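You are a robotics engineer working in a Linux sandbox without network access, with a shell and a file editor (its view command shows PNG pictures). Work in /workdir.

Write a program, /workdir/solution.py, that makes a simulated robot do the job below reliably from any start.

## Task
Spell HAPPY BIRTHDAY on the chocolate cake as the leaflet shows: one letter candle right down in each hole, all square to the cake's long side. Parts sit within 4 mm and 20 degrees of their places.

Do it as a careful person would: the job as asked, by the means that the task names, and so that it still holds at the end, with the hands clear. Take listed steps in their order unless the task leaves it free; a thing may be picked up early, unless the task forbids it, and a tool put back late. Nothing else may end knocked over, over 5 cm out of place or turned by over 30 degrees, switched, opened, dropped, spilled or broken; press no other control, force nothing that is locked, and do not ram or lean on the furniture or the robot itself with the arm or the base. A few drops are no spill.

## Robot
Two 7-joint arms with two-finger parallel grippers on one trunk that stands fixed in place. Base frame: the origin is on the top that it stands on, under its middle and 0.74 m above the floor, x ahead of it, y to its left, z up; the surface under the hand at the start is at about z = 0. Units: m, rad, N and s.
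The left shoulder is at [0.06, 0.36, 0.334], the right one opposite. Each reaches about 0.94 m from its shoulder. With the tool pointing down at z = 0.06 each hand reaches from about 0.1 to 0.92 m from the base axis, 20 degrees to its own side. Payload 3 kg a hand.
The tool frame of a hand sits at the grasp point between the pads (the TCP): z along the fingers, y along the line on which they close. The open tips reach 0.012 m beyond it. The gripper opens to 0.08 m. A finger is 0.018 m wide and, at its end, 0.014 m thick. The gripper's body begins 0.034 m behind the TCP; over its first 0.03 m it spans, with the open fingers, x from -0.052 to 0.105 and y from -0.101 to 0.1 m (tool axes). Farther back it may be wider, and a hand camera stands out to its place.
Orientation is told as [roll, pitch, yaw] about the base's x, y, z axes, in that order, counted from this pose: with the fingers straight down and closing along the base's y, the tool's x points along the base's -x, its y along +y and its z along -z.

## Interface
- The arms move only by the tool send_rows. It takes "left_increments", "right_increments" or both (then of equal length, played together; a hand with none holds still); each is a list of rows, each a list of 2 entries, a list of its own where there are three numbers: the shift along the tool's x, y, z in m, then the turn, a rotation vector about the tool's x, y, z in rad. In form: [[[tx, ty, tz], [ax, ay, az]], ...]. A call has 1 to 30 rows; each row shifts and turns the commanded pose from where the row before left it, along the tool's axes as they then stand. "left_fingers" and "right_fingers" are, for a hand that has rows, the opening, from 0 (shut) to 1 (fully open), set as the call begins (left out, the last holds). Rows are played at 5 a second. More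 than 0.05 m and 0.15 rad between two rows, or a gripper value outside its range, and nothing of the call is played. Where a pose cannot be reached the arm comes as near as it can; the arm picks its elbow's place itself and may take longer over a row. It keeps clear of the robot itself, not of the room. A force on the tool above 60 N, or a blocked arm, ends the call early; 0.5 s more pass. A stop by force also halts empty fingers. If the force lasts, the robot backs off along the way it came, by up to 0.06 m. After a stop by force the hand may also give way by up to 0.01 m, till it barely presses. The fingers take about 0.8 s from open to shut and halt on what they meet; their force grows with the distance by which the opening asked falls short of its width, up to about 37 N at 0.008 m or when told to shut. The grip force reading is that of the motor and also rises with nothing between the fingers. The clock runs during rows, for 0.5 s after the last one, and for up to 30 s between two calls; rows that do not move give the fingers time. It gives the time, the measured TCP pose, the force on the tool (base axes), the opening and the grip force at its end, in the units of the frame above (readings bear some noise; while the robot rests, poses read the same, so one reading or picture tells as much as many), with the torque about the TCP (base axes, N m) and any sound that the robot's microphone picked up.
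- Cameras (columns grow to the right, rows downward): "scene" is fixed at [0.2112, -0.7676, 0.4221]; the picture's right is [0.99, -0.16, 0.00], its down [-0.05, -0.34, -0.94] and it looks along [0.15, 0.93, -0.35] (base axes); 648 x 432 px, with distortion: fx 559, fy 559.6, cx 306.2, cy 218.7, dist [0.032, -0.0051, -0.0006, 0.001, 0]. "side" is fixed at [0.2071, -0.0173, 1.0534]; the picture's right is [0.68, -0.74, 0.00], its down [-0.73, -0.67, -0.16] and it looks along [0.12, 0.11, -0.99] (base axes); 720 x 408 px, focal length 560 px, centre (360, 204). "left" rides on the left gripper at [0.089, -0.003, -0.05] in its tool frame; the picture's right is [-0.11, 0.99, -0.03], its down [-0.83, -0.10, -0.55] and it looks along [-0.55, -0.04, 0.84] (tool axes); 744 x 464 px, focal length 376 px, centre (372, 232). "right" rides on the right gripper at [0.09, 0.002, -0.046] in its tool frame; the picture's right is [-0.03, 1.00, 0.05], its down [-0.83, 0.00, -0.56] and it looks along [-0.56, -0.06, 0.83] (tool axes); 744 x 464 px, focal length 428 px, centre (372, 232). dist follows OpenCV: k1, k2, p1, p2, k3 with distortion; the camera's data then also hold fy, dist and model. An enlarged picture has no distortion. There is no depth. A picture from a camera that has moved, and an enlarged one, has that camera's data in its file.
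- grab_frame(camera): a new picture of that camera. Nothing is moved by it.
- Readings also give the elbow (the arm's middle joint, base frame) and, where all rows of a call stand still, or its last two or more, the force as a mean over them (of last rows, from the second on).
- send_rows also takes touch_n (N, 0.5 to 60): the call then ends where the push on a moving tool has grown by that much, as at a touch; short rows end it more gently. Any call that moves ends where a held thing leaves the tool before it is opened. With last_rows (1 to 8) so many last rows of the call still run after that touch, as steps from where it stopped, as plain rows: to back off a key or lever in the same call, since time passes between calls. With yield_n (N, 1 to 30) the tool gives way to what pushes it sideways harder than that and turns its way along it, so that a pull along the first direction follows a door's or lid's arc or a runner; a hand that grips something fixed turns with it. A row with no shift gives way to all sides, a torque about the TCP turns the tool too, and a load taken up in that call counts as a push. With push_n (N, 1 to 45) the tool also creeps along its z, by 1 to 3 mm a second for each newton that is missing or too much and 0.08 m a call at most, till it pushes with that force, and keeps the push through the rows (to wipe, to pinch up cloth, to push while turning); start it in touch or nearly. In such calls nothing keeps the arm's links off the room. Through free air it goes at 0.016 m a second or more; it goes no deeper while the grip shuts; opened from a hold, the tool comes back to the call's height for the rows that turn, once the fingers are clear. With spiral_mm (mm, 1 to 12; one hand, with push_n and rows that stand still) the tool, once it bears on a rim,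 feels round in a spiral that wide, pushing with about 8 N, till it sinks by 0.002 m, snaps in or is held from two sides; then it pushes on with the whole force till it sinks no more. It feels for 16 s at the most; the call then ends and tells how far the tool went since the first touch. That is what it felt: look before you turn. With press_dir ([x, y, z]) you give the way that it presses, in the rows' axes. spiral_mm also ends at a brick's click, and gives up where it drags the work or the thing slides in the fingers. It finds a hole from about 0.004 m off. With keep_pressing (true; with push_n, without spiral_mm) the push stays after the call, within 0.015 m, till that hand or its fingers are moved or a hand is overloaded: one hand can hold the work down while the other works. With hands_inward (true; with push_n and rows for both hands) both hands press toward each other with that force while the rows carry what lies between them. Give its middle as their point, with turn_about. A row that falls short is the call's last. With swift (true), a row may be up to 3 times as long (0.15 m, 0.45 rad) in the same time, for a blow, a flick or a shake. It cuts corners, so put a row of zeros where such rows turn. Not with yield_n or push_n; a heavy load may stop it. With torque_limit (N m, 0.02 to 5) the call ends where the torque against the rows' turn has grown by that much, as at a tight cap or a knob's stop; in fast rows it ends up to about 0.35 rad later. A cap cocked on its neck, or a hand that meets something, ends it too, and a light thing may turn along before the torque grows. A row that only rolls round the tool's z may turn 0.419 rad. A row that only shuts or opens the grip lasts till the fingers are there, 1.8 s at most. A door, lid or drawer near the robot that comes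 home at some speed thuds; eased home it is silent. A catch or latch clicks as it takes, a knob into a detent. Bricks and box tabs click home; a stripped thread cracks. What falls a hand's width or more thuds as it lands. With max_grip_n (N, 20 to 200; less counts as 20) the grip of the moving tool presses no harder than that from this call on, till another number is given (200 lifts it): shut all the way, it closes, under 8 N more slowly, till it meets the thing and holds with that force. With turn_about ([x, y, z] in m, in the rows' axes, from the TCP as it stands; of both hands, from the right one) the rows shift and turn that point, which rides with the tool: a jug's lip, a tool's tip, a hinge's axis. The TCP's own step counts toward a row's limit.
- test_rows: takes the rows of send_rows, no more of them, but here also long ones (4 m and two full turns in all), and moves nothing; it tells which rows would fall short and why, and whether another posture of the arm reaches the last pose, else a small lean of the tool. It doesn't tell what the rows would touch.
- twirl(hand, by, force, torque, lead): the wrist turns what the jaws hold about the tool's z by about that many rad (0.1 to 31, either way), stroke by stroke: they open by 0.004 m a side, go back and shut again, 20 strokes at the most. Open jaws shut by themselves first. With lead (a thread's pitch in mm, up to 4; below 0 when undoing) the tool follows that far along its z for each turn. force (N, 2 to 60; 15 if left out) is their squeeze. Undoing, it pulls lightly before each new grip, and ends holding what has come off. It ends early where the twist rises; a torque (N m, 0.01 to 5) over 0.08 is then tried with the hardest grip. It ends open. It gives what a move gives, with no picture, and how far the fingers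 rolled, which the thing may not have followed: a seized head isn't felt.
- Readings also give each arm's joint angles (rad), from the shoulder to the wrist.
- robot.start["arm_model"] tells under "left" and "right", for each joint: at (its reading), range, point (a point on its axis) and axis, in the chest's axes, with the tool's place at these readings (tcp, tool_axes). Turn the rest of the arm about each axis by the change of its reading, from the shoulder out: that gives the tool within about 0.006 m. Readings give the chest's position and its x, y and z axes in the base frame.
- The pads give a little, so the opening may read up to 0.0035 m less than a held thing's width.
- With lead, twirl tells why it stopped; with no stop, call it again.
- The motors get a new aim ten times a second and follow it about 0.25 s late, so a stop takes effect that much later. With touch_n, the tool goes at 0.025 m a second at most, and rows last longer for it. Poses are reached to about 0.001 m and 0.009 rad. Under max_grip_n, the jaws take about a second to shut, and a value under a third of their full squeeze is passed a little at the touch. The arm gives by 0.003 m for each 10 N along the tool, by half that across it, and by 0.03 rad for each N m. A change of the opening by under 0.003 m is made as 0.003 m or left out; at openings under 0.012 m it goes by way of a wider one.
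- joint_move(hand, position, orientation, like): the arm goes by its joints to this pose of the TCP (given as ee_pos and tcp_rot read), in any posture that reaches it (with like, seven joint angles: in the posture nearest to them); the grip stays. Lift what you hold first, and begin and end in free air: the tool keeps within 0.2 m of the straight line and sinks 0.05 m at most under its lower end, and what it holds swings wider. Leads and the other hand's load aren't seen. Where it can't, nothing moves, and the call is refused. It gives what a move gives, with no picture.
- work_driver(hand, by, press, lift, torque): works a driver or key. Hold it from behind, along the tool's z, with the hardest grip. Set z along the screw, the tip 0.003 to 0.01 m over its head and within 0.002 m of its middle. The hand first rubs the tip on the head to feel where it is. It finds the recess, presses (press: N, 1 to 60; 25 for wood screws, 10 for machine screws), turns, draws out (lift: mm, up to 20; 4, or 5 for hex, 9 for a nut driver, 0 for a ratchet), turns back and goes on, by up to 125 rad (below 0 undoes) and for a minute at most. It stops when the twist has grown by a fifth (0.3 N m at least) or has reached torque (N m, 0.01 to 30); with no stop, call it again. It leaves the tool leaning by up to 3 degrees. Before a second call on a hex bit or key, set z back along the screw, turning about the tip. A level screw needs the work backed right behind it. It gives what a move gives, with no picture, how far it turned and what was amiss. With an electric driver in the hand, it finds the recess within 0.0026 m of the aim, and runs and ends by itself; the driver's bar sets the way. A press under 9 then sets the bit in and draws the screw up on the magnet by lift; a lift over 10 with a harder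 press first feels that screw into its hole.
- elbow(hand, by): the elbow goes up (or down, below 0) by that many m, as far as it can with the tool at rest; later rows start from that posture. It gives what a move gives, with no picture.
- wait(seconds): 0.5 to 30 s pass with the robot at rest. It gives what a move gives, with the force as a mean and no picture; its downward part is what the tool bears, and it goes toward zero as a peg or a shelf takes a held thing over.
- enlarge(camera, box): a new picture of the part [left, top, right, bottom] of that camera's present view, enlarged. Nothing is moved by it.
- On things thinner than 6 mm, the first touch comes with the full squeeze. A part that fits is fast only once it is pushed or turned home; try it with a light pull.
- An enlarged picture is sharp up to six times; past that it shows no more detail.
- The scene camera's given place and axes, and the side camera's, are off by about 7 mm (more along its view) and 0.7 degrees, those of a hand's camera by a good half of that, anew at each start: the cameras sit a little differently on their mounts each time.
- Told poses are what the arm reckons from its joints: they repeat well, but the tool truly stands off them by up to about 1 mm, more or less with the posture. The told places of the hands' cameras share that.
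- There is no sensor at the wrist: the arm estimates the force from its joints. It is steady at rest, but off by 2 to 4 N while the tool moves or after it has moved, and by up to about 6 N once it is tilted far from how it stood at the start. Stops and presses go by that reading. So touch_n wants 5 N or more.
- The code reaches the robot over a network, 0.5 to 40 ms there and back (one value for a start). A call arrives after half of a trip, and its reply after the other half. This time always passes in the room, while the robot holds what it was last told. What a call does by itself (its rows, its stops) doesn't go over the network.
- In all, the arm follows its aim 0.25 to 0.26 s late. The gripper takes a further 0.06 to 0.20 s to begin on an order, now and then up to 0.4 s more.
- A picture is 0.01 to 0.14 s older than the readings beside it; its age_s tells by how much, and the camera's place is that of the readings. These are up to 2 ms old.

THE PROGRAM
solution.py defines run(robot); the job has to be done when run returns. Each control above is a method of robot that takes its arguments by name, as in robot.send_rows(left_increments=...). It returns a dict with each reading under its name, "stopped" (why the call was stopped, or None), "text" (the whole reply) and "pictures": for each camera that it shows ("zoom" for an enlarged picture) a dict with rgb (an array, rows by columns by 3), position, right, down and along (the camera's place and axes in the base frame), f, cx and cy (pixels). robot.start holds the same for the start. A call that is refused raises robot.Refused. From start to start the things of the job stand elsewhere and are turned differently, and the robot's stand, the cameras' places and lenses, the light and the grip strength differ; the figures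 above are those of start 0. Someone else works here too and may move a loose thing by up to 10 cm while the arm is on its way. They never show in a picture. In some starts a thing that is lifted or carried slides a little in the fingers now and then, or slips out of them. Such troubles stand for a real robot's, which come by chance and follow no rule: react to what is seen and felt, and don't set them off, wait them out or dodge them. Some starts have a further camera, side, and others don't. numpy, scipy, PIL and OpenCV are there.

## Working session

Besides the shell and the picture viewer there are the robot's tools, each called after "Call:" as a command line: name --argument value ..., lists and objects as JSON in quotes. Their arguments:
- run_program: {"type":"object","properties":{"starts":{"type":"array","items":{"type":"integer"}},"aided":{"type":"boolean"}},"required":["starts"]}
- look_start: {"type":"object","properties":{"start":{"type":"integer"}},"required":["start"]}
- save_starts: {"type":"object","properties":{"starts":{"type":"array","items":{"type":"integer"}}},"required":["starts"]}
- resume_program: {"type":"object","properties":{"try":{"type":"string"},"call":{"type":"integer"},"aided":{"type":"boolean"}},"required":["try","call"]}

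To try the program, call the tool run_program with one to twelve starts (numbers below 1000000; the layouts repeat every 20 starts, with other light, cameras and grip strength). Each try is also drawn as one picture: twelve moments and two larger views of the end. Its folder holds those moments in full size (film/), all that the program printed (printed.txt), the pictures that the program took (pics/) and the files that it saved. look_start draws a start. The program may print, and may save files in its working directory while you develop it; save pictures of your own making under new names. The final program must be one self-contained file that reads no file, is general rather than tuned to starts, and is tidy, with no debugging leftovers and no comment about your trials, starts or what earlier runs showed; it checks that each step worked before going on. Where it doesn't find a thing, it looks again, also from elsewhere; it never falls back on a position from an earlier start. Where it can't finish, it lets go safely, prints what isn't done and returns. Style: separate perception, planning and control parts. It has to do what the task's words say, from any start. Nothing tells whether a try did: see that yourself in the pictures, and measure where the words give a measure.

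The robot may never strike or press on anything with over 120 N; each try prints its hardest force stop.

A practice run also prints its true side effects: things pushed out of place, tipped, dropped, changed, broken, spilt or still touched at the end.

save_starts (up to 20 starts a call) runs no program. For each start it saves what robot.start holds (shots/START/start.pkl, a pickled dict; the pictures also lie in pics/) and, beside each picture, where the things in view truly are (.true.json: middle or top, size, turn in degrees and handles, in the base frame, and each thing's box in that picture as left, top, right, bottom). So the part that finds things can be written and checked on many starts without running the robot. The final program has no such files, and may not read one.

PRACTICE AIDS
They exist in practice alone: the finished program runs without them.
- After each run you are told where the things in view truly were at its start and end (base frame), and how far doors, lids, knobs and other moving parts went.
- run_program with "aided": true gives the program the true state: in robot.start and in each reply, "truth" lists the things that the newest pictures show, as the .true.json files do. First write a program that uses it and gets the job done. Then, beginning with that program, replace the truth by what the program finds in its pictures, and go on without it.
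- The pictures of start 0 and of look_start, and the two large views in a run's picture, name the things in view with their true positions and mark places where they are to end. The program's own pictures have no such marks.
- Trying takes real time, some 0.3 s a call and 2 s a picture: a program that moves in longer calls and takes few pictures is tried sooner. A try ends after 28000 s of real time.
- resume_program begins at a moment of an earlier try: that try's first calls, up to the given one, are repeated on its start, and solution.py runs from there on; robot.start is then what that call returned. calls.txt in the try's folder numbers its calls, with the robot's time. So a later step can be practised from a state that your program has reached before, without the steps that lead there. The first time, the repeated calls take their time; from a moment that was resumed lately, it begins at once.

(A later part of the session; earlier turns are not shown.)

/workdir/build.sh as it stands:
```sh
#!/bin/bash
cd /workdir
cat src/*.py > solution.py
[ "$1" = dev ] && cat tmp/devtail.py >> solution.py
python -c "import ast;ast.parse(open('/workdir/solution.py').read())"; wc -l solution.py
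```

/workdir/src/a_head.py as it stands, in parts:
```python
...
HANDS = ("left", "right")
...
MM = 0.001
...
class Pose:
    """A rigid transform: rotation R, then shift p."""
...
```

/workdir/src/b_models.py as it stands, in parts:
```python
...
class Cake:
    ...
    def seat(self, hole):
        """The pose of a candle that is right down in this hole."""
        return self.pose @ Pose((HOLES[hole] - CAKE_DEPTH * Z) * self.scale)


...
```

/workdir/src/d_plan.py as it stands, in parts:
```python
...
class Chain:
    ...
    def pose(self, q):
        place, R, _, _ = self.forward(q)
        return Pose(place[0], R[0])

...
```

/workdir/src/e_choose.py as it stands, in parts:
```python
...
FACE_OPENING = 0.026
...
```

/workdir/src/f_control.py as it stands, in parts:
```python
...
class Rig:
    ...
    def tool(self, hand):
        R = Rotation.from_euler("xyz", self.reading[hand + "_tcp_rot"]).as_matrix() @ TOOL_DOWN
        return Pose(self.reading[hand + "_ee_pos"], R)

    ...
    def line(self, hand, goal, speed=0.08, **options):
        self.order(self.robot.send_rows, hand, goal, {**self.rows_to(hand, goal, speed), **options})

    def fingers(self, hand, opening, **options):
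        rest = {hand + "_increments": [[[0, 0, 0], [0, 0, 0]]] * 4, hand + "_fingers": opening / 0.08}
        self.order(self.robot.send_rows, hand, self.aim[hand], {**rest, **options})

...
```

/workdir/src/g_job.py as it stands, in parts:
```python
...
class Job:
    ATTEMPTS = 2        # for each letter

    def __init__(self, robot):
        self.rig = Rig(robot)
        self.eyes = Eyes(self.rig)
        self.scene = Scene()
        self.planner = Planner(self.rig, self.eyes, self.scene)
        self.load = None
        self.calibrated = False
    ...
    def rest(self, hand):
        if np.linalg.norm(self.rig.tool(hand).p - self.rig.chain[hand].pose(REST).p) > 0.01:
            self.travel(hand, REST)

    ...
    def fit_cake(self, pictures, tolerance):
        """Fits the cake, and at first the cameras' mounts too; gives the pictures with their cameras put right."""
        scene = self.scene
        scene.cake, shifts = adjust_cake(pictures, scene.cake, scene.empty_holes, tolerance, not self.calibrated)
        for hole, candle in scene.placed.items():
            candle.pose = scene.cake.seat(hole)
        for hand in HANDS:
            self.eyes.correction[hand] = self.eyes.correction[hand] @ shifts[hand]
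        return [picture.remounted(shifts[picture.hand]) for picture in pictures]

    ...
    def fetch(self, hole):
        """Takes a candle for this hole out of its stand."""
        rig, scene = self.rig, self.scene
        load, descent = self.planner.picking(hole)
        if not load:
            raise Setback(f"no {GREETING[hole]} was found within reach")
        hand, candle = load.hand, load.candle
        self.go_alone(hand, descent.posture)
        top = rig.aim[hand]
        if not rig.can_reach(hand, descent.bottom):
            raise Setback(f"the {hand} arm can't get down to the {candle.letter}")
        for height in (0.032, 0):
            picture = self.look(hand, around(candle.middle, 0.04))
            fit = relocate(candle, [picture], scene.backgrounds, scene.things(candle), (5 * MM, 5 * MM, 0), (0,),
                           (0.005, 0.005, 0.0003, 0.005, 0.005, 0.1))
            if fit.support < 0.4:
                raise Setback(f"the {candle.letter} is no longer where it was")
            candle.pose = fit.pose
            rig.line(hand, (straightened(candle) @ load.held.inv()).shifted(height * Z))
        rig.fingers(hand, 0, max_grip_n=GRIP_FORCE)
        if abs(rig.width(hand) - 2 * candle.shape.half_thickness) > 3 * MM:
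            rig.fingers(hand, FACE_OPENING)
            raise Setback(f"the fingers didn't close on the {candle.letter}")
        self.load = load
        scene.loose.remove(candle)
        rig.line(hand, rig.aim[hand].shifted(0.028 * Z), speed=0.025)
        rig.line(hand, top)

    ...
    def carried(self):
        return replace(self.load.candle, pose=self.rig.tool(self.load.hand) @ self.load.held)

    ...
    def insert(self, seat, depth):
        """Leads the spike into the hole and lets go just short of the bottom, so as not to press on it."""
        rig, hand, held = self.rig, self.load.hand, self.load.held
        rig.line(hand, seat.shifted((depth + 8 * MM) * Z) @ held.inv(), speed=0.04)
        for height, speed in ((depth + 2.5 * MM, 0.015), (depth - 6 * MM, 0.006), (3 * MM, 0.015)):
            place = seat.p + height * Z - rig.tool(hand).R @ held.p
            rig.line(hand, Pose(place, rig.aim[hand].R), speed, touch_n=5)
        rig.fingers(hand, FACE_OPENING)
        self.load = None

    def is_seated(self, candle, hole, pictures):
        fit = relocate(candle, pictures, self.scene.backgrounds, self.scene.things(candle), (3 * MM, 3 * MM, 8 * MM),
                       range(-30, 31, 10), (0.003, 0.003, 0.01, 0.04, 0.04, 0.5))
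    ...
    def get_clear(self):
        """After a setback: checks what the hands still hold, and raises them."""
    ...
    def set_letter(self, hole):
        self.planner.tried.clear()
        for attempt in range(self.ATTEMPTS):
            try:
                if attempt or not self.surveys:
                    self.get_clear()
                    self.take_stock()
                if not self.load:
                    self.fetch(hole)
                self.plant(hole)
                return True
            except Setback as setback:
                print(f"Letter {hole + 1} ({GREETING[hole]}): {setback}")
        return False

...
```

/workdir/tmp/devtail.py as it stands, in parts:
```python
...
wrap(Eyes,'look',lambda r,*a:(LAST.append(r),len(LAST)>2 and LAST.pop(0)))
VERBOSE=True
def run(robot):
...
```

```bash
cd /workdir && cat src/c1_pic.py src/c2_cake.py
```

```text
# ======================================================================================
# Perception: pictures
# ======================================================================================

@dataclass
class Picture:
    rgb: np.ndarray
    camera: Pose
    f: float
    centre: np.ndarray
    hand: str = ""
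    blinds: list = field(default_factory=list)      # boxes around the parts of the robot in view
    cast: tuple = (0.0, 0.0)                        # the shift of its colours

    def remounted(self, shift):
        return replace(self, camera=self.camera @ shift)

    def project(self, points):
        local = self.camera.local(points)
        return self.centre + self.f * local[..., :2] / np.maximum(local[..., 2:], 1e-4)

    def rays(self, pixels):
        flat = (np.asarray(pixels, float) - self.centre) / self.f
        return unit(np.concatenate([flat, np.ones_like(flat[..., :1])], -1) @ self.camera.R.T)

    def on_level(self, pixels, height):
        rays = self.rays(pixels)
        return self.camera.p + rays * (height - self.camera.p[2]) / np.minimum(rays[..., 2:], -1e-3)

    def pixel_size(self, point):
        return max(self.camera.local(point)[2], 0.01) / self.f

    def shows(self, points, border=2):
        pixels = self.project(points)
        inside = ((pixels > border) & (pixels < np.array(self.rgb.shape[1::-1]) - 1 - border)).all(axis=-1)
        return inside & ~hidden(self.camera.p, points, self.blinds)

    def sees(self, points, covers):
        return self.shows(points) & ~hidden(self.camera.p, points, covers)

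    def sample(self, image, points):
        """The image's values where a two-dimensional array of points appears."""
        return resample(image, self.project(points))


def resample(image, pixels):
    pixels = np.clip(pixels, -1e4, 1e4).astype(np.float32)
    return cv2.remap(image, pixels[..., 0], pixels[..., 1], cv2.INTER_LINEAR, borderMode=cv2.BORDER_REPLICATE)


def told_camera(shot):
    axes = np.c_[shot["right"], shot["down"], shot["along"]]
    return Pose(shot["position"], Rotation.from_matrix(axes).as_matrix())


def level_grid(centre, reach, step):
    """Points on a level square around the centre; columns run along x, rows along y."""
    ticks = np.arange(-round(reach / step), round(reach / step) + 1) * step
    return np.stack([*np.meshgrid(ticks, ticks), np.zeros((len(ticks), len(ticks)))], -1) + centre


def blurred(image, sigma):
    image = image.astype(np.float32)
    return cv2.GaussianBlur(image, (0, 0), sigma) if sigma > 0.3 else image


def peaks(score, least, spacing):
    """Local maxima as (row, column), the highest first."""
    top = cv2.dilate(score, np.ones((spacing, spacing), np.uint8))
    found = np.argwhere((score >= top) & (score > least))
    return found[np.argsort(-score[tuple(found.T)])]


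# ======================================================================================
# Perception: the cake, the cameras' mounts and the leaflet
# ======================================================================================

def find_marks(picture, centre, reach, profile, least):
    """Pixels of the middles of round marks, level with the centre, whose brightness by radius is profile."""
    size = picture.pixel_size(centre)
    step = np.clip(0.6 * size, 0.4 * MM, 0.8 * MM)
    grid = level_grid(centre, reach, step)
    top = picture.sample(blurred(picture.rgb[..., 1], 0.5 * step / size), grid)
    mark = np.interp(np.linalg.norm(level_grid(np.zeros(3), 7.6 * MM, step), axis=-1), *profile)
    score = cv2.matchTemplate(blurred(top, 1), blurred(mark, np.hypot(1, 0.7 * size / step)), cv2.TM_CCOEFF_NORMED)
    found = []
    for row, column in peaks(score[1:-1, 1:-1], least, 15)[:60] + 1:
        near = score[row - 1:row + 2, column - 1:column + 2]
        offset = [0.5 * (a - c) / min(a - 2 * b + c, -1e-6) for a, b, c in (near[1], near[:, 1])]
        point = grid[row + len(mark) // 2, column + len(mark) // 2] + step * np.clip([*offset, 0], -1, 1)
        if picture.shows(point + 6 * MM * np.array([X, Y, -X, -Y])).all():
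            found.append(picture.project(point))
    return np.reshape(found, (-1, 2))


def find_rings(picture, centre, reach, scale):
    """Pixels of the middles of the rings round the cake's empty holes."""
    radii = np.repeat([RING_INNER, RING_OUTER], 2) * scale + np.tile([-0.2, 0.2], 2) * MM
    return find_marks(picture, centre, reach, (radii, [-0.25, 1, 1, 0]), 0.8)


def match_rings(picture, cake, numbers, centre, reach, tolerance):
    """Pixels of the rings that lie near one of these holes, and the numbers of their holes."""
    pixels = find_rings(picture, centre, reach, cake.scale)
    gaps = np.linalg.norm(picture.on_level(pixels, cake.pose.p[2])[:, None] - cake.holes[numbers], axis=2)
    near = gaps.min(1) < tolerance
    return pixels[near], np.array(numbers)[gaps.argmin(1)[near]]


def find_cake(picture, centre, scales, empty):
    """The cake that best explains the rings and the piped border in a picture, with a score up to 2."""
    step, reach = MM, 0.32
    rings = picture.on_level(find_rings(picture, centre, reach, np.mean(scales)), centre[2])
    if not len(rings):
        return 0.0, None
    grid = level_grid(centre, reach, step)
    light = np.where(picture.shows(grid), np.log(blurred(picture.sample(picture.rgb[..., 1], grid), 1.5) + 8), np.nan)

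    def flat(points):
        return points[..., 0] + 1j * points[..., 1]

    def light_at(places):
        cells = np.rint((places - flat(grid[0, 0])) / step)
        return light[cells.imag.astype(int).clip(0, len(grid) - 1), cells.real.astype(int).clip(0, len(grid) - 1)]

    holes, rings = flat(HOLES[empty]), flat(rings)
    headings = np.outer(scales, np.exp(1j * np.radians(np.arange(360)))).ravel()
    best = (0.0, None)
    for ring, hole in product(rings[:5], holes):
        origins = ring - headings * hole
        gaps = np.abs((origins[:, None] + headings[:, None] * holes)[..., None] - rings).min(2)
        score = np.exp(-0.5 * (gaps / (3 * MM)) ** 2).mean(1)
        border, inside = (light_at(origins[:, None] + headings[:, None] * flat(line)) for line in (BORDER, INSIDE_BORDER))
        score += np.nan_to_num(np.tanh((border - inside) / 0.5)).mean(1)
        k = score.argmax()
        if score[k] > best[0]:
            pose = Pose([origins[k].real, origins[k].imag, centre[2]], turn(Z * np.angle(headings[k])))
            best = (score[k], Cake(pose, abs(headings[k])))
    return best


def adjust_cake(pictures, cake, empty, tolerance, calibrate):
    """Fits the cake to the rings. Calibrating also fits its height, its scale and a shift of each camera on its mount."""
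    seen = [(picture, *match_rings(picture, cake, empty, cake.pose.p, 0.14, tolerance)) for picture in pictures]
    spread = np.r_[0.02, 0.02, 0.02, np.r_[0.02, 0.1, np.tile([0.005] * 3 + [0.01] * 3, 2)] * calibrate]

    def unpack(x):
        x = x * spread
        moved = Cake(cake.pose.nudged([x[0], x[1], x[3], 0, 0, x[2]]), cake.scale + x[4])
        return moved, {hand: Pose().nudged(twist) for hand, twist in zip(HANDS, x[5:].reshape(2, 6))}

    def errors(x):
        moved, shifts = unpack(x)
        gaps = np.concatenate([(picture.remounted(shifts[picture.hand]).project(moved.holes[numbers]) - pixels).ravel()
                               * picture.pixel_size(cake.pose.p) / (0.5 * MM) for picture, pixels, numbers in seen])
        return np.r_[gaps / (1 + (gaps / 4) ** 2) ** 0.25, x]

    return unpack(least_squares(errors, np.zeros(len(spread))).x)


def border_in_place(picture, cake, covers):
    """Whether the piped border runs where it should, along the long and the short sides, as far as they show."""
    points = cake.pose((np.array([BORDER, INSIDE_BORDER]) + 2 * MM * Z) * cake.scale)
    seen = picture.sees(points, covers).all(0)
    border, inside = picture.sample(blurred(picture.rgb[..., 1], 2), points) + 8
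    short = np.abs(BORDER[:, 0]) == BORDER[:, 0].max()
    return all((border > 1.25 * inside)[part].mean() > 0.5 for part in (seen & short, seen & ~short) if part.sum() > 3)


def registered(picture, points, pixels, target):
    """The picture with its camera set so that the points fall on the pixels, best of all near the target."""
    spread = 0.05 * MM + 0.003 * np.linalg.norm(points - target, axis=1, keepdims=True)

    def errors(twist):
        gaps = (picture.remounted(Pose().nudged(twist)).project(points) - pixels) * picture.pixel_size(target)
        return np.r_[(gaps / spread).ravel(), twist[:3] / MM, twist[3:] / 0.003]

    return picture.remounted(Pose().nudged(least_squares(errors, np.zeros(6), x_scale=MM).x))


def stereo_points(pictures):
    """Points in space from the features that pairs of pictures share."""
    sift, matcher = cv2.SIFT_create(2500, contrastThreshold=0.02), cv2.BFMatcher()
    features = []
    for picture in pictures:
        keys, descriptors = sift.detectAndCompute(cv2.cvtColor(picture.rgb, cv2.COLOR_RGB2GRAY), None)
        if len(keys) > 10:
            features.append((picture.camera.p, picture.rays([key.pt for key in keys]), descriptors))
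    points = [np.zeros((0, 3))]
    for (eye_a, rays_a, marks_a), (eye_b, rays_b, marks_b) in combinations(features, 2):
        pairs = [(m.queryIdx, m.trainIdx) for m, n in matcher.knnMatch(marks_a, marks_b, 2) if m.distance < 0.75 * n.distance]
        a, b = (rays[index] for rays, index in zip((rays_a, rays_b), np.reshape(pairs, (-1, 2)).astype(int).T))
        cosine, along_a, along_b = np.sum(a * b, 1), a @ (eye_b - eye_a), b @ (eye_a - eye_b)
        spread = np.maximum(1 - cosine ** 2, 1e-9)
        on_a = eye_a + a * ((along_a + cosine * along_b) / spread)[:, None]
        on_b = eye_b + b * ((along_b + cosine * along_a) / spread)[:, None]
        points.append(((on_a + on_b) / 2)[(np.linalg.norm(on_a - on_b, axis=1) < 5 * MM) & (spread > 0.02)])
    return np.vstack(points)


def find_leaflet(points, cake):
    """A box round the leaflet, a leaning sheet that stands on the table; None if it isn't among the points."""
    heights = points[:, 2] - cake.table_height
    points = points[(heights > 0.03) & (heights < 0.32) & (cake.box().distance(points) > 0.02)]
    high = points[points[:, 2] > cake.pose.p[2] + 0.02]
    if len(high) < 30:
        return None
    triples = high[np.random.default_rng(0).integers(len(high), size=(300, 3))]
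    normals = unit(np.cross(triples[:, 1] - triples[:, 0], triples[:, 2] - triples[:, 0]))
    near = np.abs(normals @ points.T - np.sum(normals * triples[:, 0], 1, keepdims=True)) < 4 * MM
    sheet = points[near[(near.sum(1) * (np.abs(np.abs(normals[:, 2]) - 0.55) < 0.3)).argmax()]]
    if len(sheet) < 60:
        return None
    normal = np.linalg.svd(sheet - sheet.mean(0), full_matrices=False)[2][2]
    normal *= np.sign(normal[2])
    across = unit(np.cross(Z, normal))
    upward = np.cross(normal, across)
    foot = sheet.mean(0) - upward * (sheet.mean(0)[2] - cake.table_height) / upward[2]
    frame = Pose(foot, np.c_[across, upward, normal])
    left, right = np.percentile(frame.local(sheet)[:, 0], [0.5, 99.5])
    width, length = LEAFLET_SIZE
    return Box.between(frame, [min(left, right - width), 0, -0.02], [max(right, left + width), length, 2 * MM])
```

```bash
cd /workdir && cat src/c3_candle.py src/c4_stand.py
```

```text
# ======================================================================================
# Perception: the pose of a candle
# ======================================================================================

def chroma(rgb):
    level = np.log(rgb + 8.0)
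    return level[..., [0, 2]] - level[..., 1:2]


def colour_distance(tints, colour):
    """Distance from a colour, which may appear paler or deeper."""
    colour = np.asarray(colour, np.float32)
    depth = np.clip(tints @ colour / max(colour @ colour, 1e-6), 0.8, 1.35)
    return np.linalg.norm(tints - depth[..., None] * colour, axis=-1)


def colour_cast(rgb, backgrounds):
    """The shift of all colours in a picture, judged by the backgrounds that it shows."""
    tints = chroma(cv2.resize(rgb, None, fx=0.15, fy=0.15, interpolation=cv2.INTER_AREA)).reshape(-1, 2)
    offsets = (tints[:, None] - np.array(backgrounds)).reshape(-1, 2)
    cast = np.zeros(2)
    for radius in (0.18, 0.14, 0.1):
        near = offsets[np.linalg.norm(offsets - cast, axis=1) < radius]
        if len(near) > 0.05 * len(tints):
            cast = np.median(near, axis=0).clip(-0.14, 0.14)
    return cast


def likeness(tints, colour, rivals):
    """From 0 to 1: how much nearer the tints are to the colour than to any of its rivals."""
    other = np.min([colour_distance(tints, rival) for rival in rivals], axis=0)
    return 0.5 + 0.5 * np.tanh((np.minimum(other, 0.6) - colour_distance(tints, colour)) / 0.07)


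@dataclass
class Fit:
    pose: Pose
    support: float          # the share of the letter's outline that the pictures bear out
    spike_support: list     # the same for the spike's point, picture by picture


class CandleView:
    """One picture's evidence on one candle, redrawn as if the camera were aimed at it."""

    STEP = 0.5 * MM

    def __init__(self, picture, candle, backgrounds, covers, reach):
        self.picture, self.shape, self.colour, self.covers = picture, candle.shape, candle.colour, covers
        self.rivals = backgrounds + [colour for letter, colour in COLOURS.items()
                                     if letter != candle.letter and np.linalg.norm(colour - candle.colour) > 0.25]
        self.not_white = backgrounds + [colour for colour in COLOURS.values() if colour != GREY]
        self.eye = picture.camera.p
        self.grain = max(picture.pixel_size(candle.middle), 0.12 * MM)
        self.image = blurred(picture.rgb, 0.7 * self.grain / picture.pixel_size(candle.middle))
        distance = np.linalg.norm(candle.middle - self.eye)
        self.margin = int(reach / self.STEP) + 1
        half = self.margin + int(28 * MM / self.STEP)
        aimed = Pose(self.eye, swing(picture.camera.R[:, 2], candle.middle - self.eye) @ picture.camera.R)
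        self.closeup = Picture(np.zeros((2 * half + 1,) * 2), aimed, distance / self.STEP, np.array([half, half]))
        plane = self.eye + distance * self.closeup.rays(np.indices(self.closeup.rgb.shape)[::-1].transpose(1, 2, 0))
        vote = 2 * likeness(chroma(picture.sample(self.image, plane)) - picture.cast, self.colour, self.rivals) - 1
        self.vote = (vote * picture.sees(plane, covers)).astype(np.float32)

    def silhouette(self, pose):
        mask = np.zeros(self.vote.shape, np.uint8)
        for piece in np.rint(16 * self.closeup.project(pose(self.shape.pieces)).clip(-500, 1500)).astype(np.int32):
            cv2.fillConvexPoly(mask, cv2.convexHull(piece), 1, shift=4)
        return mask

    def agreement(self, pose, shifts):
        """How well the letter's silhouette matches the colours, for each shift of the pose."""
        inner = slice(self.margin, -self.margin)
        mask = self.silhouette(pose)[inner, inner]
        band = cv2.dilate(mask, np.ones((11, 11), np.uint8)) - mask
        stencil = mask / max(mask.sum(), 1) - band / max(band.sum(), 1)
        score = cv2.matchTemplate(self.vote, stencil.astype(np.float32) / 2, cv2.TM_CCORR)
        middle = pose(self.shape.middle)
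        offsets = self.closeup.project(middle + shifts) - self.closeup.project(middle) + self.margin
        columns, rows = np.rint(offsets).astype(int).clip(0, 2 * self.margin).T
        return score[rows, columns]

    def edges(self, pose, span, spike):
        """Outline points, their outward directions, how far out the picture's edge lies, and how clear it is."""
        eye = pose.local(self.eye)
        points, normals = self.shape.spike_edges(eye) if spike else self.shape.letter_edges(eye)
        points, normals = pose(points), normals @ pose.R.T
        beside = self.closeup.sample(self.silhouette(pose).astype(np.float32), (points + (not spike) * MM * normals)[None])[0]
        seen = (beside < 0.3) & self.picture.sees(points, self.covers)
        points, normals = points[seen], normals[seen]
        if not seen.any():
            return points, normals, np.zeros(0), np.zeros(0)
        step = self.grain / 2
        side = max(3, int(0.7 * MM / step))
        ticks = np.arange(-int(span / step) - side - 2, int(span / step) + side + 3) * step
        strips = self.picture.sample(self.image, points[:, None] + ticks[:, None] * normals[:, None])
        tints = chroma(strips) - self.picture.cast
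        like = likeness(tints, GREY, self.not_white) if spike else likeness(tints, self.colour, self.rivals)
        inside, outside = like[:, :-2 * side], like[:, 2 * side:]
        before, after = strips[:, side - 2:-side - 2], strips[:, side + 2:len(ticks) - side + 2]
        contrast = np.linalg.norm(before - after, axis=2) / (strips.mean(axis=(1, 2))[:, None] + 20)
        if spike:
            plausible = (0.4 + 0.6 * inside) * np.where((before - after).sum(2) > 0, 1, 0.3)
        else:
            plausible = inside * (1 - (0.5 if self.shape.letter == "D" else 0.9) * outside)
        ticks = ticks[side:-side]
        ridge = np.pad((contrast[:, 1:-1] >= contrast[:, :-2]) & (contrast[:, 1:-1] > contrast[:, 2:]), ((0, 0), (1, 1)))
        clarity = ridge * plausible * contrast / (contrast + 0.25)
        best = (clarity * np.exp(-0.5 * (ticks / span) ** 2)).argmax(1).clip(1, len(ticks) - 2)
        rows = np.arange(len(best))
        a, b, c = (contrast[rows, best + k] for k in (-1, 0, 1))
        offsets = ticks[best] + step * np.clip(0.5 * (a - c) / np.minimum(a - 2 * b + c, -1e-6), -1, 1)
        return points, normals, offsets, np.minimum(clarity[rows, best] / 0.2, 1)


def search_candle(views, poses, shifts):
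    """Each pose at its best shift, with its score."""
    found = []
    for pose in poses:
        score = np.mean([view.agreement(pose, shifts) for view in views], axis=0)
        found.append((score.max(), pose.shifted(shifts[score.argmax()])))
    return sorted(found, key=lambda entry: -entry[0])


def refine_candle(views, pose, expected, spread, spike_weight=0.0):
    """Fits the outline to the edges. Spread: how far it may lie from the expected pose, along and about its axes."""
    shape = views[0].shape
    parts = [(False, 1.0)] + [(True, spike_weight)] * (spike_weight > 0)
    for span in np.array([3, 2.5, 2, 1.5, 1.2, 1, 0.8, 0.8]) * MM:
        middle = pose(shape.middle)
        rows, offsets, weights, tolerances = [], [], [], []
        for view, (spike, weight) in product(views, parts):
            points, normals, offset, clarity = view.edges(pose, max(span, 2 * view.grain), spike)
            rows.append(np.c_[normals @ pose.R, np.cross(points - middle, normals) @ pose.R])
            offsets.append(offset)
            weights.append(weight * clarity / (0.6 * MM + view.grain) ** 2)
            tolerances.append(np.full(len(offset), max(span / 4, 0.6 * view.grain)))
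        rows, offsets, weights, tolerances = map(np.concatenate, (rows, offsets, weights, tolerances))
        pull = np.r_[(expected(shape.middle) - middle) @ pose.R, rotvec_of(pose.R.T @ expected.R)]
        stiffness = 1 / np.square(spread)
        step = np.zeros(6)
        for slack in (3, 2, 1, 1):
            trust = weights / (1 + ((offsets - rows @ step) / (slack * tolerances)) ** 2)
            step = np.linalg.solve(rows.T * trust @ rows + np.diag(stiffness), rows.T * trust @ offsets + stiffness * pull)
        R = pose.R @ turn(step[3:])
        pose = Pose(middle + pose.R @ step[:3] - R @ shape.middle, R)

    def borne_out(view, spike):
        points, _, offset, clarity = view.edges(pose, max(1.5 * MM, 3 * view.grain), spike)
        share = clarity * np.exp(-0.5 * (offset / max(0.35 * MM, 0.8 * view.grain)) ** 2)
        return share[pose.local(points)[:, 2] < 3 * POINT_LENGTH] if spike else share

    outline = np.concatenate([borne_out(view, False) for view in views])
    points = [borne_out(view, True) for view in views if spike_weight]
    return Fit(pose, outline.sum() / max(len(outline), 30), [share.sum() / max(len(share), 24) for share in points])


def shift_grid(reach, step):
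    return np.array(list(product(*[np.arange(-round(r / step), round(r / step) + 1) * step for r in reach])))


STANDING_SPREAD = (0.01, 0.01, 0.002, 0.04, 0.04, 0.5)


def locate_standing(candle, pictures, backgrounds, covers, reach=8 * MM):
    """Fits an upright candle of unknown heading; gives the fits for its two ways round, the better first."""
    views = [CandleView(picture, candle, backgrounds, covers, reach) for picture in pictures]
    poses = [Pose(candle.pose.p, turn(Z * np.radians(angle))) for angle in range(0, 360, 15)]
    found = search_candle(views, poses, shift_grid((reach, reach, 0), MM))
    best = found[0][1]
    reverse = next(pose for _, pose in found if pose.R[:, 0] @ best.R[:, 0] < -0.5)
    fits = [refine_candle(views, pose, pose, STANDING_SPREAD) for pose in (best, reverse)]
    return sorted(fits, key=lambda fit: -fit.support)




def relocate(candle, pictures, backgrounds, covers, reach, headings, spread):
    """Fits a candle that is within reach (along x, y, z) and these turns about the vertical of its pose."""
    views = [CandleView(picture, candle, backgrounds, covers, max(reach)) for picture in pictures]
    poses = [candle.turned(candle.pose.R[2] * np.radians(angle)) for angle in headings]
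    pose = search_candle(views, poses, shift_grid(reach, MM))[0][1]
    return refine_candle(views, pose, pose, spread)


def spike_evidence(picture, near):
    """A map of thin, pale things, and the picture's pixels per cell of it."""
    shrink = max(1.0, 0.5 * MM / picture.pixel_size(near))
    pale = cv2.resize(picture.rgb.min(axis=2), None, fx=1 / shrink, fy=1 / shrink, interpolation=cv2.INTER_AREA)
    pale = blurred(pale, 1)
    ground = cv2.morphologyEx(pale, cv2.MORPH_OPEN, cv2.getStructuringElement(cv2.MORPH_ELLIPSE, (13, 13)))
    return blurred(np.tanh((pale - ground) / (pale + 10) / 0.25), 1), shrink


def locate_held(candle, tool, pictures, backgrounds, covers, slide, pivot):
    """Fits a candle in the fingers. It may have slid along the pads, and pivoted on them, by this much."""
    shifts = shift_grid((slide, MM, slide), MM) @ tool.R.T
    heights = np.r_[-5, -3.5, -2, 2:13:2, 15:28:3] * MM
    weights = np.r_[[-1.2] * 3, [1] * 6, [0.6] * 5] / 9
    evidence = [spike_evidence(picture, candle.pose.p) for picture in pictures]
    found = []
    for angle in np.arange(-pivot, pivot + 0.01, 0.02):
        pose = tool @ Pose(R=turn(angle * Y)) @ tool.inv() @ candle.pose
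        points = shifts[:, None] + pose(heights[:, None] * Z)
        score = sum(resample(thin, (picture.project(points) + 0.5) / shrink - 0.5) @ weights
                    for picture, (thin, shrink) in zip(pictures, evidence)) - 5 * np.linalg.norm(shifts, axis=1)
        found.append((score.max(), pose.shifted(shifts[score.argmax()])))
    pose = max(found, key=lambda entry: entry[0])[1]
    closing = np.abs(tool.R[:, 1] @ pose.R) > 0.7
    spread = np.r_[np.where(closing, 0.002, 0.005), np.where(closing, 0.2, 0.03)]
    fits = [refine_candle([CandleView(picture, replace(candle, pose=start), backgrounds, covers, 4 * MM)
                           for picture in pictures], start, start, spread, spike_weight=2) for start in (pose, candle.pose)]
    return max(fits, key=lambda fit: fit.support + 2 * min(fit.spike_support))


# ======================================================================================
# Perception: the stands and the candles in them
# ======================================================================================

def tints_at(pictures, points, covers, sigma):
    """For each picture the tints at a two-dimensional array of points; NaN where it doesn't show them."""
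    tints = []
    for picture in pictures:
        image = blurred(picture.rgb, min(sigma / picture.pixel_size(points.mean(axis=(0, 1))), 8))
        seen = picture.sees(points, covers)
        tints.append(np.where(seen[..., None], chroma(picture.sample(image, points)) - picture.cast, np.nan))
    return np.array(tints)


def mean_seen(values):
    return np.nansum(values, axis=0) / np.maximum(np.isfinite(values).sum(axis=0), 1)


def typical_tint(tints):
    tints = tints.reshape(-1, 2)
    return np.median(tints[np.isfinite(tints[:, 0])], axis=0)


def chocolate_tint(pictures, cake):
    return typical_tint(tints_at(pictures, cake.pose(level_grid(np.zeros(3), 0.06, 4 * MM)), [], MM))


def find_stands(pictures, cake, covers):
    """Boxes round the wooden stands, and the tint of their wood."""
    step, height = 3 * MM, STAND_HEIGHT * cake.scale
    grid = level_grid(np.array([*WORK_CENTRE[:2], cake.table_height + height]), 0.63, step)[:, 100:-80]
    tints = tints_at(pictures, grid, covers, 2 * MM)
    along, aside = tints @ unit(WOOD), tints @ unit([-WOOD[1], WOOD[0]])
    wooden = np.where(np.isfinite(along), (along > 0.17) & (np.abs(aside) < 0.04 + 0.35 * along), np.nan)
    mask = cv2.morphologyEx((mean_seen(wooden) > 0.7).astype(np.uint8), cv2.MORPH_OPEN, np.ones((3, 3), np.uint8))
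    stands, tops = [], np.zeros_like(mask)
    for outline in cv2.findContours(mask, cv2.RETR_EXTERNAL, cv2.CHAIN_APPROX_NONE)[0]:
        middle, size, angle = cv2.minAreaRect(outline)
        if 0.01 < cv2.contourArea(outline) * step ** 2 < 0.12 and min(size) * step > 0.11:
            pose = Pose(grid[0, 0] + np.array([*middle, 0]) * step - height / 2 * Z, turn(Z * np.radians(angle)))
            stands.append(Box(pose, np.array([*np.add(size, 1) * step, height]) / 2))
            cv2.drawContours(tops, [outline], 0, 1, -1)
    return stands, typical_tint(tints[:, tops > 0]) if stands else np.array(WOOD)


def find_spots(pictures, stand, scale, wood, covers):
    """Where something stands out of the stand: (place of its tip, its colour) for the likeliest spots."""
    step = 1.5 * MM
    tip_height = stand.half[2] - STAND_DEPTH * scale
    rise = (SPIKE_LENGTH + LETTER_HEIGHT / 2) * scale * Z
    tips = stand.pose(level_grid(tip_height * Z, stand.half[:2].max(), step))
    tints = tints_at(pictures, tips + rise, covers, 0.7 * MM)
    seen = np.isfinite(tints[..., 0])
    within = (np.abs(stand.pose.local(tips))[..., :2] < stand.half[:2] - 8 * MM).all(axis=-1) & (seen.sum(0) > 1)
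    woodiness = np.clip(tints @ wood / (wood @ wood), 0, 1)
    colourful = np.tanh(np.linalg.norm(tints - woodiness[..., None] * wood, axis=-1) / 0.25) ** 2
    white = np.exp(-np.sum(tints ** 2, axis=-1) / (0.3 * wood @ wood))
    spots = []
    for layers, most in ((colourful, 9), (white, 4)):
        smooth = np.array([blurred(np.nan_to_num(layer), 3 * MM / step) for layer in layers])
        score = np.exp(mean_seen(np.where(seen, np.log(smooth + 0.01), np.nan))) * seen.any(0)
        for row, column in peaks((blurred(score, 2) - blurred(score, 10)) * within, 0.1, 21)[:most]:
            near = np.linalg.norm(tips - tips[row, column], axis=-1) < 9 * MM
            values, weights = tints[:, near][seen[:, near]], layers[:, near][seen[:, near]]
            spots.append((tips[row, column], typical_tint(values[weights > 0.6 * np.percentile(weights, 85)])))
    return spots


def read_spots(sightings, letters, colours, scale, backgrounds, covers):
    """Tells by colour and shape which of the letters stands at which spot. A sighting is (tip, colour, pictures)."""
    merit = np.zeros((len(sightings), len(letters)))
    candles = {}
    for row, (tip, colour, pictures) in enumerate(sightings):
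        mismatch = {letter: colour_distance(colour, colours[letter]) for letter in colours}
        for letter in set(letters) & set(sorted(mismatch, key=mismatch.get)[:3]):
            if mismatch[letter] < min(mismatch.values()) + 0.4:
                candle = Candle(Shape(letter, scale), Pose(tip), colour)
                fit, reverse = locate_standing(candle, pictures, backgrounds, covers)
                doubt = letter not in SYMMETRIC and fit.support < reverse.support + 0.04
                candles[row, letter] = None if doubt or fit.support < 0.4 else replace(candle, pose=fit.pose)
                merit[row, np.array(list(letters)) == letter] = max(fit.support - 0.5 * mismatch[letter], 0)
    chosen = [candles.get((row, letters[column])) for row, column in zip(*linear_sum_assignment(-merit))]
    return [candle for candle in chosen if candle]
```

```bash
cd /workdir && python - <<'E'
import re
p='src/g_job.py'; s=open(p).read()
s=s.replace("ATTEMPTS = 2 ","ATTEMPTS = 3 ")
old=s[s.index("        for height, speed in ((depth + 2.5"):s.index("        rig.fingers(hand, FACE_OPENING)\n        self.load = None")]
new='''        try:
            for height, speed in ((depth + 2.5 * MM, 0.015), (depth - 6 * MM, 0.006), (3 * MM, 0.015)):
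                place = seat.p + height * Z - rig.tool(hand).R @ held.p
                rig.line(hand, Pose(place, rig.aim[hand].R), speed, touch_n=5.5)
        except Setback:
            if self.carried().pose.p[2] > seat.p[2] + depth / 2:
                raise
'''
s=s.replace(old,new)
s=s.replace('''                break
        for hand in HANDS:
            self.rest(hand)''','''                break
        self.get_clear()
        for hand in HANDS:
            self.rest(hand)''')
open(p,'w').write(s)
p='tmp/devtail.py'; s=open(p).read()
s=s.replace("VERBOSE=True","VERBOSE=True")
open(p,'w').write(s)
E
./build.sh dev; df -h . | tail -1; du -sh runs
```

```text
1703 solution.py
/dev/vda        252G  2.0G   80G   3% /
420M	runs
```

Call:
run_program --starts '[1,2,3,4,5,6]' --aided true

```text
start 1: the program ran to its end; ended at 337 s after 209 calls; force stops 0; side effects: candle a2 is still touched; picture: runs/018_start1/film.png
truly, at the start (base frame, m): chocolate sheet cake middle [0.382, -0.046, 0.029], turned -105.0 degrees; letter h candle middle [0.373, -0.33, 0.029], turned -95.0 degrees; letter a candle middle [0.471, 0.231, 0.029], turned -91.0 degrees; letter p candle middle [0.299, -0.329, 0.029], turned -99.0 degrees; letter p candle middle [0.398, 0.235, 0.029], turned -102.0 degrees; letter y candle middle [0.479, 0.349, 0.029], turned -105.0 degrees; letter b candle middle [0.322, 0.238, 0.029], turned -88.0 degrees; letter i candle middle [0.374, -0.388, 0.029], turned -88.0 degrees; letter r candle middle [0.222, -0.27, 0.029], turned -92.0 degrees; letter t candle middle [0.474, 0.292, 0.029], turned -98.0 degrees; letter h candle middle [0.402, 0.353, 0.029], turned -95.0 degrees; letter d candle middle [0.372,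 -0.267, 0.029], turned -86.0 degrees; letter a candle middle [0.299, -0.269, 0.029], turned -81.0 degrees; letter y candle middle [0.401, 0.293, 0.029], turned -84.0 degrees; large candle stand middle [0.4, 0.294, 0.005], turned -93.0 degrees; birthday greeting leaflet middle [0.628, -0.08, 0.125], turned -98.0 degrees
truly, at the end (base frame, m): chocolate sheet cake middle [0.382, -0.046, 0.029], turned -105.0 degrees; letter h candle middle [0.373, -0.33, 0.029], turned -95.0 degrees; letter a candle middle [0.427, -0.359, 0.625], turned 180.0 degrees; letter p candle middle [0.299, -0.329, 0.029], turned -99.0 degrees; letter p candle middle [0.398, 0.235, 0.029], turned -102.0 degrees; letter y candle middle [0.479, 0.349, 0.029], turned -105.0 degrees; letter b candle middle [0.321, 0.238, 0.029], turned -88.0 degrees; letter i candle middle [0.374, -0.388, 0.029], turned -88.0 degrees; letter r candle middle [0.222, -0.27, 0.029], turned -92.0 degrees; letter t candle middle [0.474, 0.291, 0.029], turned -98.0 degrees; letter h candle middle [0.43, 0.005, 0.066], turned -104.0 degrees; letter d candle middle [0.372, -0.267, 0.029], turned -86.0 degrees; letter a candle middle [0.299, -0.269, 0.029], turned -81.0 degrees; letter y candle middle [0.401, 0.292, 0.029], turned -84.0 degrees
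Letter 2 (A): the left arm refused a move: it found no way there; nothing moved
Letter 2 (A): the spike of the A doesn't show clearly
Letter 2 (A): the left arm refused a move: it found no way there; nothing moved
Not set: ['A', 'P', 'P', 'Y', 'B', 'I', 'R', 'T', 'H', 'D', 'A', 'Y']

start 2: the program ran to its end; ended at 854 s after 536 calls; force stops 1, the hardest at 98 N; side effects: none; picture: runs/018_start2/film.png
truly, at the start (base frame, m): chocolate sheet cake middle [0.286, -0.051, 0.036], turned -98.0 degrees; letter h candle middle [0.341, -0.342, 0.036], turned -97.0 degrees; letter a candle middle [0.372, 0.276, 0.036], turned -86.0 degrees; letter p candle middle [0.267, -0.339, 0.036], turned -101.0 degrees; letter p candle middle [0.299, 0.274, 0.036], turned -97.0 degrees; letter y candle middle [0.37, 0.394, 0.036], turned -100.0 degrees; letter b candle middle [0.223, 0.27, 0.036], turned -83.0 degrees; letter i candle middle [0.34, -0.4, 0.036], turned -90.0 degrees; letter r candle middle [0.192, -0.278, 0.036], turned -94.0 degrees; letter t candle middle [0.37, 0.336, 0.036], turned -93.0 degrees; letter h candle middle [0.292, 0.391, 0.036], turned -90.0 degrees; letter d candle middle [0.342, -0.279, 0.036], turned -79.0 degrees; letter a candle middle [0.266, -0.279, 0.036], turned -83.0 degrees; letter y candle middle [0.297, 0.331, 0.036], turned -79.0 degrees; birthday greeting leaflet middle [0.553, -0.03, 0.132], turned -96.0 degrees; large candle stand middle [0.296, 0.332, 0.012], turned -88.0 degrees
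truly, at the end (base frame, m): chocolate sheet cake middle [0.286, -0.051, 0.036], turned -98.0 degrees; letter h candle middle [0.327, 0.003, 0.073], turned -98.0 degrees; letter a candle middle [0.321, -0.025, 0.072], turned -99.0 degrees; letter p candle middle [0.314, -0.085, 0.072], turned -98.0 degrees; letter p candle middle [0.319, -0.055, 0.072], turned -100.0 degrees; letter y candle middle [0.31, -0.115, 0.072], turned 82.0 degrees; letter b candle middle [0.269, 0.058, 0.073], turned -99.0 degrees; letter i candle middle [0.264, 0.027, 0.072], turned 82.0 degrees; letter r candle middle [0.192, -0.278, 0.036], turned -94.0 degrees; letter t candle middle [0.37, 0.337, 0.036], turned -93.0 degrees; letter h candle middle [0.295, 0.392, 0.036], turned -90.0 degrees; letter d candle middle [0.341, -0.279, 0.036], turned -79.0 degrees; letter a candle middle [0.266, -0.279, 0.036], turned -83.0 degrees; letter y candle middle [0.297, 0.332, 0.036], turned -79.0 degrees
Letter 1 (H): the right arm fell short: stopped (right hand): the force on the tool passed its limit at 98 N (the readings are from after the stop); the commanded pose is now the measured one
Letter 4 (P): the cake is no longer where it was
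Letter 5 (Y): the left arm fell short: out of reach
Letter 6 (B): the left arm found no clear way
Letter 8 (R): the left arm can't get down to the R
Letter 8 (R): the left arm can't get down to the R
Letter 8 (R): the left arm can't get down to the R
Not set: ['R', 'T', 'H', 'D', 'A', 'Y']

start 3: the program ran to its end; ended at 793 s after 518 calls; force stops 0; side effects: none; picture: runs/018_start3/film.png
truly, at the start (base frame, m): chocolate sheet cake middle [0.304, 0.025, 0.037], turned -52.0 degrees; letter h candle middle [0.378, -0.332, 0.037], turned -121.0 degrees; letter a candle middle [0.431, 0.291, 0.037], turned -96.0 degrees; letter p candle middle [0.307, -0.296, 0.037], turned -125.0 degrees; letter p candle middle [0.355, 0.302, 0.037], turned -107.0 degrees; letter y candle middle [0.451, 0.413, 0.037], turned -110.0 degrees; letter b candle middle [0.277, 0.313, 0.037], turned -93.0 degrees; letter i candle middle [0.35, -0.386, 0.037], turned -114.0 degrees; letter r candle middle [0.262, -0.205, 0.037], turned -118.0 degrees; letter t candle middle [0.44, 0.353, 0.037], turned -103.0 degrees; letter h candle middle [0.373, 0.424, 0.037], turned -100.0 degrees; letter d candle middle [0.404, -0.272, 0.037], turned -105.0 degrees; letter a candle middle [0.332, -0.238, 0.037], turned -109.0 degrees; letter y candle middle [0.364, 0.362, 0.037], turned -89.0 degrees; birthday greeting leaflet middle [0.604, 0.005, 0.131], turned -97.0 degrees; large candle stand middle [0.363, 0.363, 0.012], turned -98.0 degrees
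truly, at the end (base frame, m): chocolate sheet cake middle [0.304, 0.025, 0.037], turned -52.0 degrees; letter h candle middle [0.293, 0.095, 0.075], turned -53.0 degrees; letter a candle middle [0.311, 0.071, 0.075], turned -52.0 degrees; letter p candle middle [0.331, 0.046, 0.075], turned -52.0 degrees; letter p candle middle [0.35, 0.022, 0.075], turned -53.0 degrees; letter y candle middle [0.368, -0.004, 0.075], turned 128.0 degrees; letter b candle middle [0.21, 0.092, 0.075], turned -52.0 degrees; letter i candle middle [0.23, 0.067, 0.075], turned 128.0 degrees; letter r candle middle [0.248, 0.042, 0.075], turned -51.0 degrees; letter t candle middle [0.268, 0.017, 0.075], turned 128.0 degrees; letter h candle middle [0.287, -0.007, 0.075], turned 128.0 degrees; letter d candle middle [0.307, -0.032, 0.075], turned -53.0 degrees; letter a candle middle [0.332, -0.238, 0.037], turned -109.0 degrees; letter y candle middle [0.363, 0.362, 0.037], turned -89.0 degrees
Letter 9 (T): the left arm refused a move: it found no way there; nothing moved
Letter 11 (D): the D doesn't sit right
Letter 11 (D): no D was found within reach
Letter 11 (D): no D was found within reach
Not set: ['D', 'A', 'Y']

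start 4: the program ran to its end; ended at 928 s after 622 calls; force stops 0; side effects: none; picture: runs/018_start4/film.png
truly, at the start (base frame, m): chocolate sheet cake middle [0.384, -0.062, 0.032], turned 101.0 degrees; letter h candle middle [0.44, -0.345, 0.033], turned -76.0 degrees; letter a candle middle [0.44, 0.266, 0.033], turned -78.0 degrees; letter p candle middle [0.371, -0.368, 0.033], turned -71.0 degrees; letter p candle middle [0.368, 0.254, 0.033], turned -89.0 degrees; letter y candle middle [0.421, 0.383, 0.033], turned -92.0 degrees; letter b candle middle [0.293, 0.24, 0.033], turned -75.0 degrees; letter i candle middle [0.46, -0.399, 0.033], turned -69.0 degrees; letter r candle middle [0.279, -0.338, 0.033], turned -75.0 degrees; letter t candle middle [0.429, 0.326, 0.033], turned -85.0 degrees; letter h candle middle [0.345, 0.369, 0.033], turned -82.0 degrees; letter d candle middle [0.419, -0.286, 0.033], turned -58.0 degrees; letter a candle middle [0.35, -0.312, 0.033], turned -41.0 degrees; letter y candle middle [0.358, 0.311, 0.033], turned -71.0 degrees; birthday greeting leaflet middle [0.626, -0.073, 0.128], turned -88.0 degrees; small candle stand middle [0.371, -0.369, 0.008], turned -70.0 degrees
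truly, at the end (base frame, m): chocolate sheet cake middle [0.384, -0.062, 0.032], turned 101.0 degrees; letter h candle middle [0.364, -0.126, 0.069], turned -79.0 degrees; letter a candle middle [0.358, -0.096, 0.069], turned -79.0 degrees; letter p candle middle [0.347, -0.039, 0.069], turned 100.0 degrees; letter p candle middle [0.353, -0.069, 0.069], turned 101.0 degrees; letter y candle middle [0.34, -0.008, 0.069], turned -79.0 degrees; letter b candle middle [0.435, -0.16, 0.069], turned 100.0 degrees; letter i candle middle [0.43, -0.129, 0.069], turned -80.0 degrees; letter r candle middle [0.423, -0.099, 0.069], turned 101.0 degrees; letter t candle middle [0.418, -0.07, 0.069], turned -79.0 degrees; letter h candle middle [0.413, -0.04, 0.069], turned 99.0 degrees; letter d candle middle [0.407, -0.012, 0.069], turned 101.0 degrees; letter a candle middle [0.401, 0.019, 0.069], turned -79.0 degrees; letter y candle middle [0.395, 0.047, 0.069], turned -79.0 degrees
Letter 2 (A): the spike of the A doesn't show clearly
Letter 8 (R): the cake is no longer where it was
Letter 8 (R): the right arm refused a move: it found no way there; nothing moved
Not set: []

start 5: the program ran to its end; ended at 529 s after 308 calls; force stops 0; side effects: candle p4 is still touched; picture: runs/018_start5/film.png
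truly, at the start (base frame, m): chocolate sheet cake middle [0.383, 0.061, 0.029], turned -92.0 degrees; letter h candle middle [0.417, -0.283, 0.03], turned -60.0 degrees; letter a candle middle [0.387, 0.28, 0.03], turned -89.0 degrees; letter p candle middle [0.36, -0.322, 0.03], turned -66.0 degrees; letter p candle middle [0.318, 0.282, 0.03], turned -100.0 degrees; letter y candle middle [0.391, 0.391, 0.03], turned -103.0 degrees; letter b candle middle [0.247, 0.283, 0.03], turned -86.0 degrees; letter i candle middle [0.449, -0.327, 0.03], turned -53.0 degrees; letter r candle middle [0.27, -0.318, 0.03], turned -57.0 degrees; letter t candle middle [0.388, 0.337, 0.03], turned -96.0 degrees; letter h candle middle [0.318, 0.392, 0.03], turned -93.0 degrees; letter d candle middle [0.383, -0.235, 0.03], turned -40.0 degrees; letter a candle middle [0.327, -0.276, 0.03], turned -46.0 degrees; letter y candle middle [0.32, 0.336, 0.03], turned -82.0 degrees; birthday greeting leaflet middle [0.616, -0.001, 0.128], turned -85.0 degrees; large candle stand middle [0.319, 0.337, 0.007], turned -91.0 degrees
truly, at the end (base frame, m): chocolate sheet cake middle [0.383, 0.061, 0.029], turned -92.0 degrees; letter h candle middle [0.416, 0.116, 0.064], turned 87.0 degrees; letter a candle middle [0.415, 0.087, 0.064], turned -91.0 degrees; letter p candle middle [0.36, -0.322, 0.03], turned -66.0 degrees; letter p candle middle [0.426, -0.36, 0.626], turned -180.0 degrees; letter y candle middle [0.391, 0.39, 0.03], turned -103.0 degrees; letter b candle middle [0.247, 0.283, 0.03], turned -86.0 degrees; letter i candle middle [0.449, -0.327, 0.03], turned -53.0 degrees; letter r candle middle [0.269, -0.318, 0.03], turned -57.0 degrees; letter t candle middle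 [0.388, 0.336, 0.03], turned -96.0 degrees; letter h candle middle [0.318, 0.392, 0.03], turned -93.0 degrees; letter d candle middle [0.383, -0.235, 0.03], turned -40.0 degrees; letter a candle middle [0.327, -0.276, 0.03], turned -46.0 degrees; letter y candle middle [0.32, 0.335, 0.03], turned -82.0 degrees
Letter 1 (H): the right arm fell short: stopped in row 3 (right hand): the force on the tool changed by as much as was asked; the commanded pose now lies on the row's line, as far along as the tool got
Letter 3 (P): the left arm refused a move: it found no way there; nothing moved
Letter 3 (P): the left arm refused a move: it found no way there; nothing moved
Letter 3 (P): the left arm refused a move: it found no way there; nothing moved
Not set: ['P', 'P', 'Y', 'B', 'I', 'R', 'T', 'H', 'D', 'A', 'Y']

start 6: the program ran to its end; ended at 711 s after 494 calls; force stops 0; side effects: candle a12 is still touched; picture: runs/018_start6/film.png
truly, at the start (base frame, m): chocolate sheet cake middle [0.388, -0.062, 0.032], turned -70.0 degrees; letter h candle middle [0.438, -0.433, 0.033], turned -93.0 degrees; letter a candle middle [0.421, 0.187, 0.033], turned -77.0 degrees; letter p candle middle [0.362, -0.434, 0.033], turned -97.0 degrees; letter p candle middle [0.348, 0.173, 0.033], turned -88.0 degrees; letter y candle middle [0.4, 0.304, 0.033], turned -91.0 degrees; letter b candle middle [0.273, 0.159, 0.033], turned -74.0 degrees; letter i candle middle [0.439, -0.491, 0.033], turned -86.0 degrees; letter r candle middle [0.283, -0.378, 0.033], turned -90.0 degrees; letter t candle middle [0.409, 0.246, 0.033], turned -84.0 degrees; letter h candle middle [0.326, 0.289, 0.033], turned -81.0 degrees; letter d candle middle [0.433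, -0.37, 0.033], turned -75.0 degrees; letter a candle middle [0.357, -0.374, 0.033], turned -79.0 degrees; letter y candle middle [0.338, 0.23, 0.033], turned -70.0 degrees; birthday greeting leaflet middle [0.638, -0.075, 0.128], turned -88.0 degrees; small candle stand middle [0.362, -0.436, 0.008], turned -87.0 degrees
truly, at the end (base frame, m): chocolate sheet cake middle [0.388, -0.062, 0.032], turned -70.0 degrees; letter h candle middle [0.397, 0.005, 0.069], turned -70.0 degrees; letter a candle middle [0.408, -0.022, 0.069], turned -70.0 degrees; letter p candle middle [0.428, -0.078, 0.069], turned -70.0 degrees; letter p candle middle [0.418, -0.05, 0.069], turned -70.0 degrees; letter y candle middle [0.399, 0.303, 0.033], turned -91.0 degrees; letter b candle middle [0.321, 0.027, 0.069], turned -69.0 degrees; letter i candle middle [0.332, -0.003, 0.069], turned -70.0 degrees; letter r candle middle [0.342, -0.03, 0.069], turned -71.0 degrees; letter t candle middle [0.353, -0.059, 0.069], turned -70.0 degrees; letter h candle middle [0.362, -0.086, 0.069], turned -70.0 degrees; letter d candle middle [0.372, -0.115, 0.069], turned -70.0 degrees; letter a candle middle [0.434, -0.36, 0.628], turned 0.0 degrees; letter y candle middle [0.438, -0.107, 0.069], turned -70.0 degrees
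Letter 12 (A): the spike of the A doesn't show clearly
Letter 12 (A): the spike of the A doesn't show clearly
Letter 12 (A): the spike of the A doesn't show clearly
Not set: ['A', 'Y']
```

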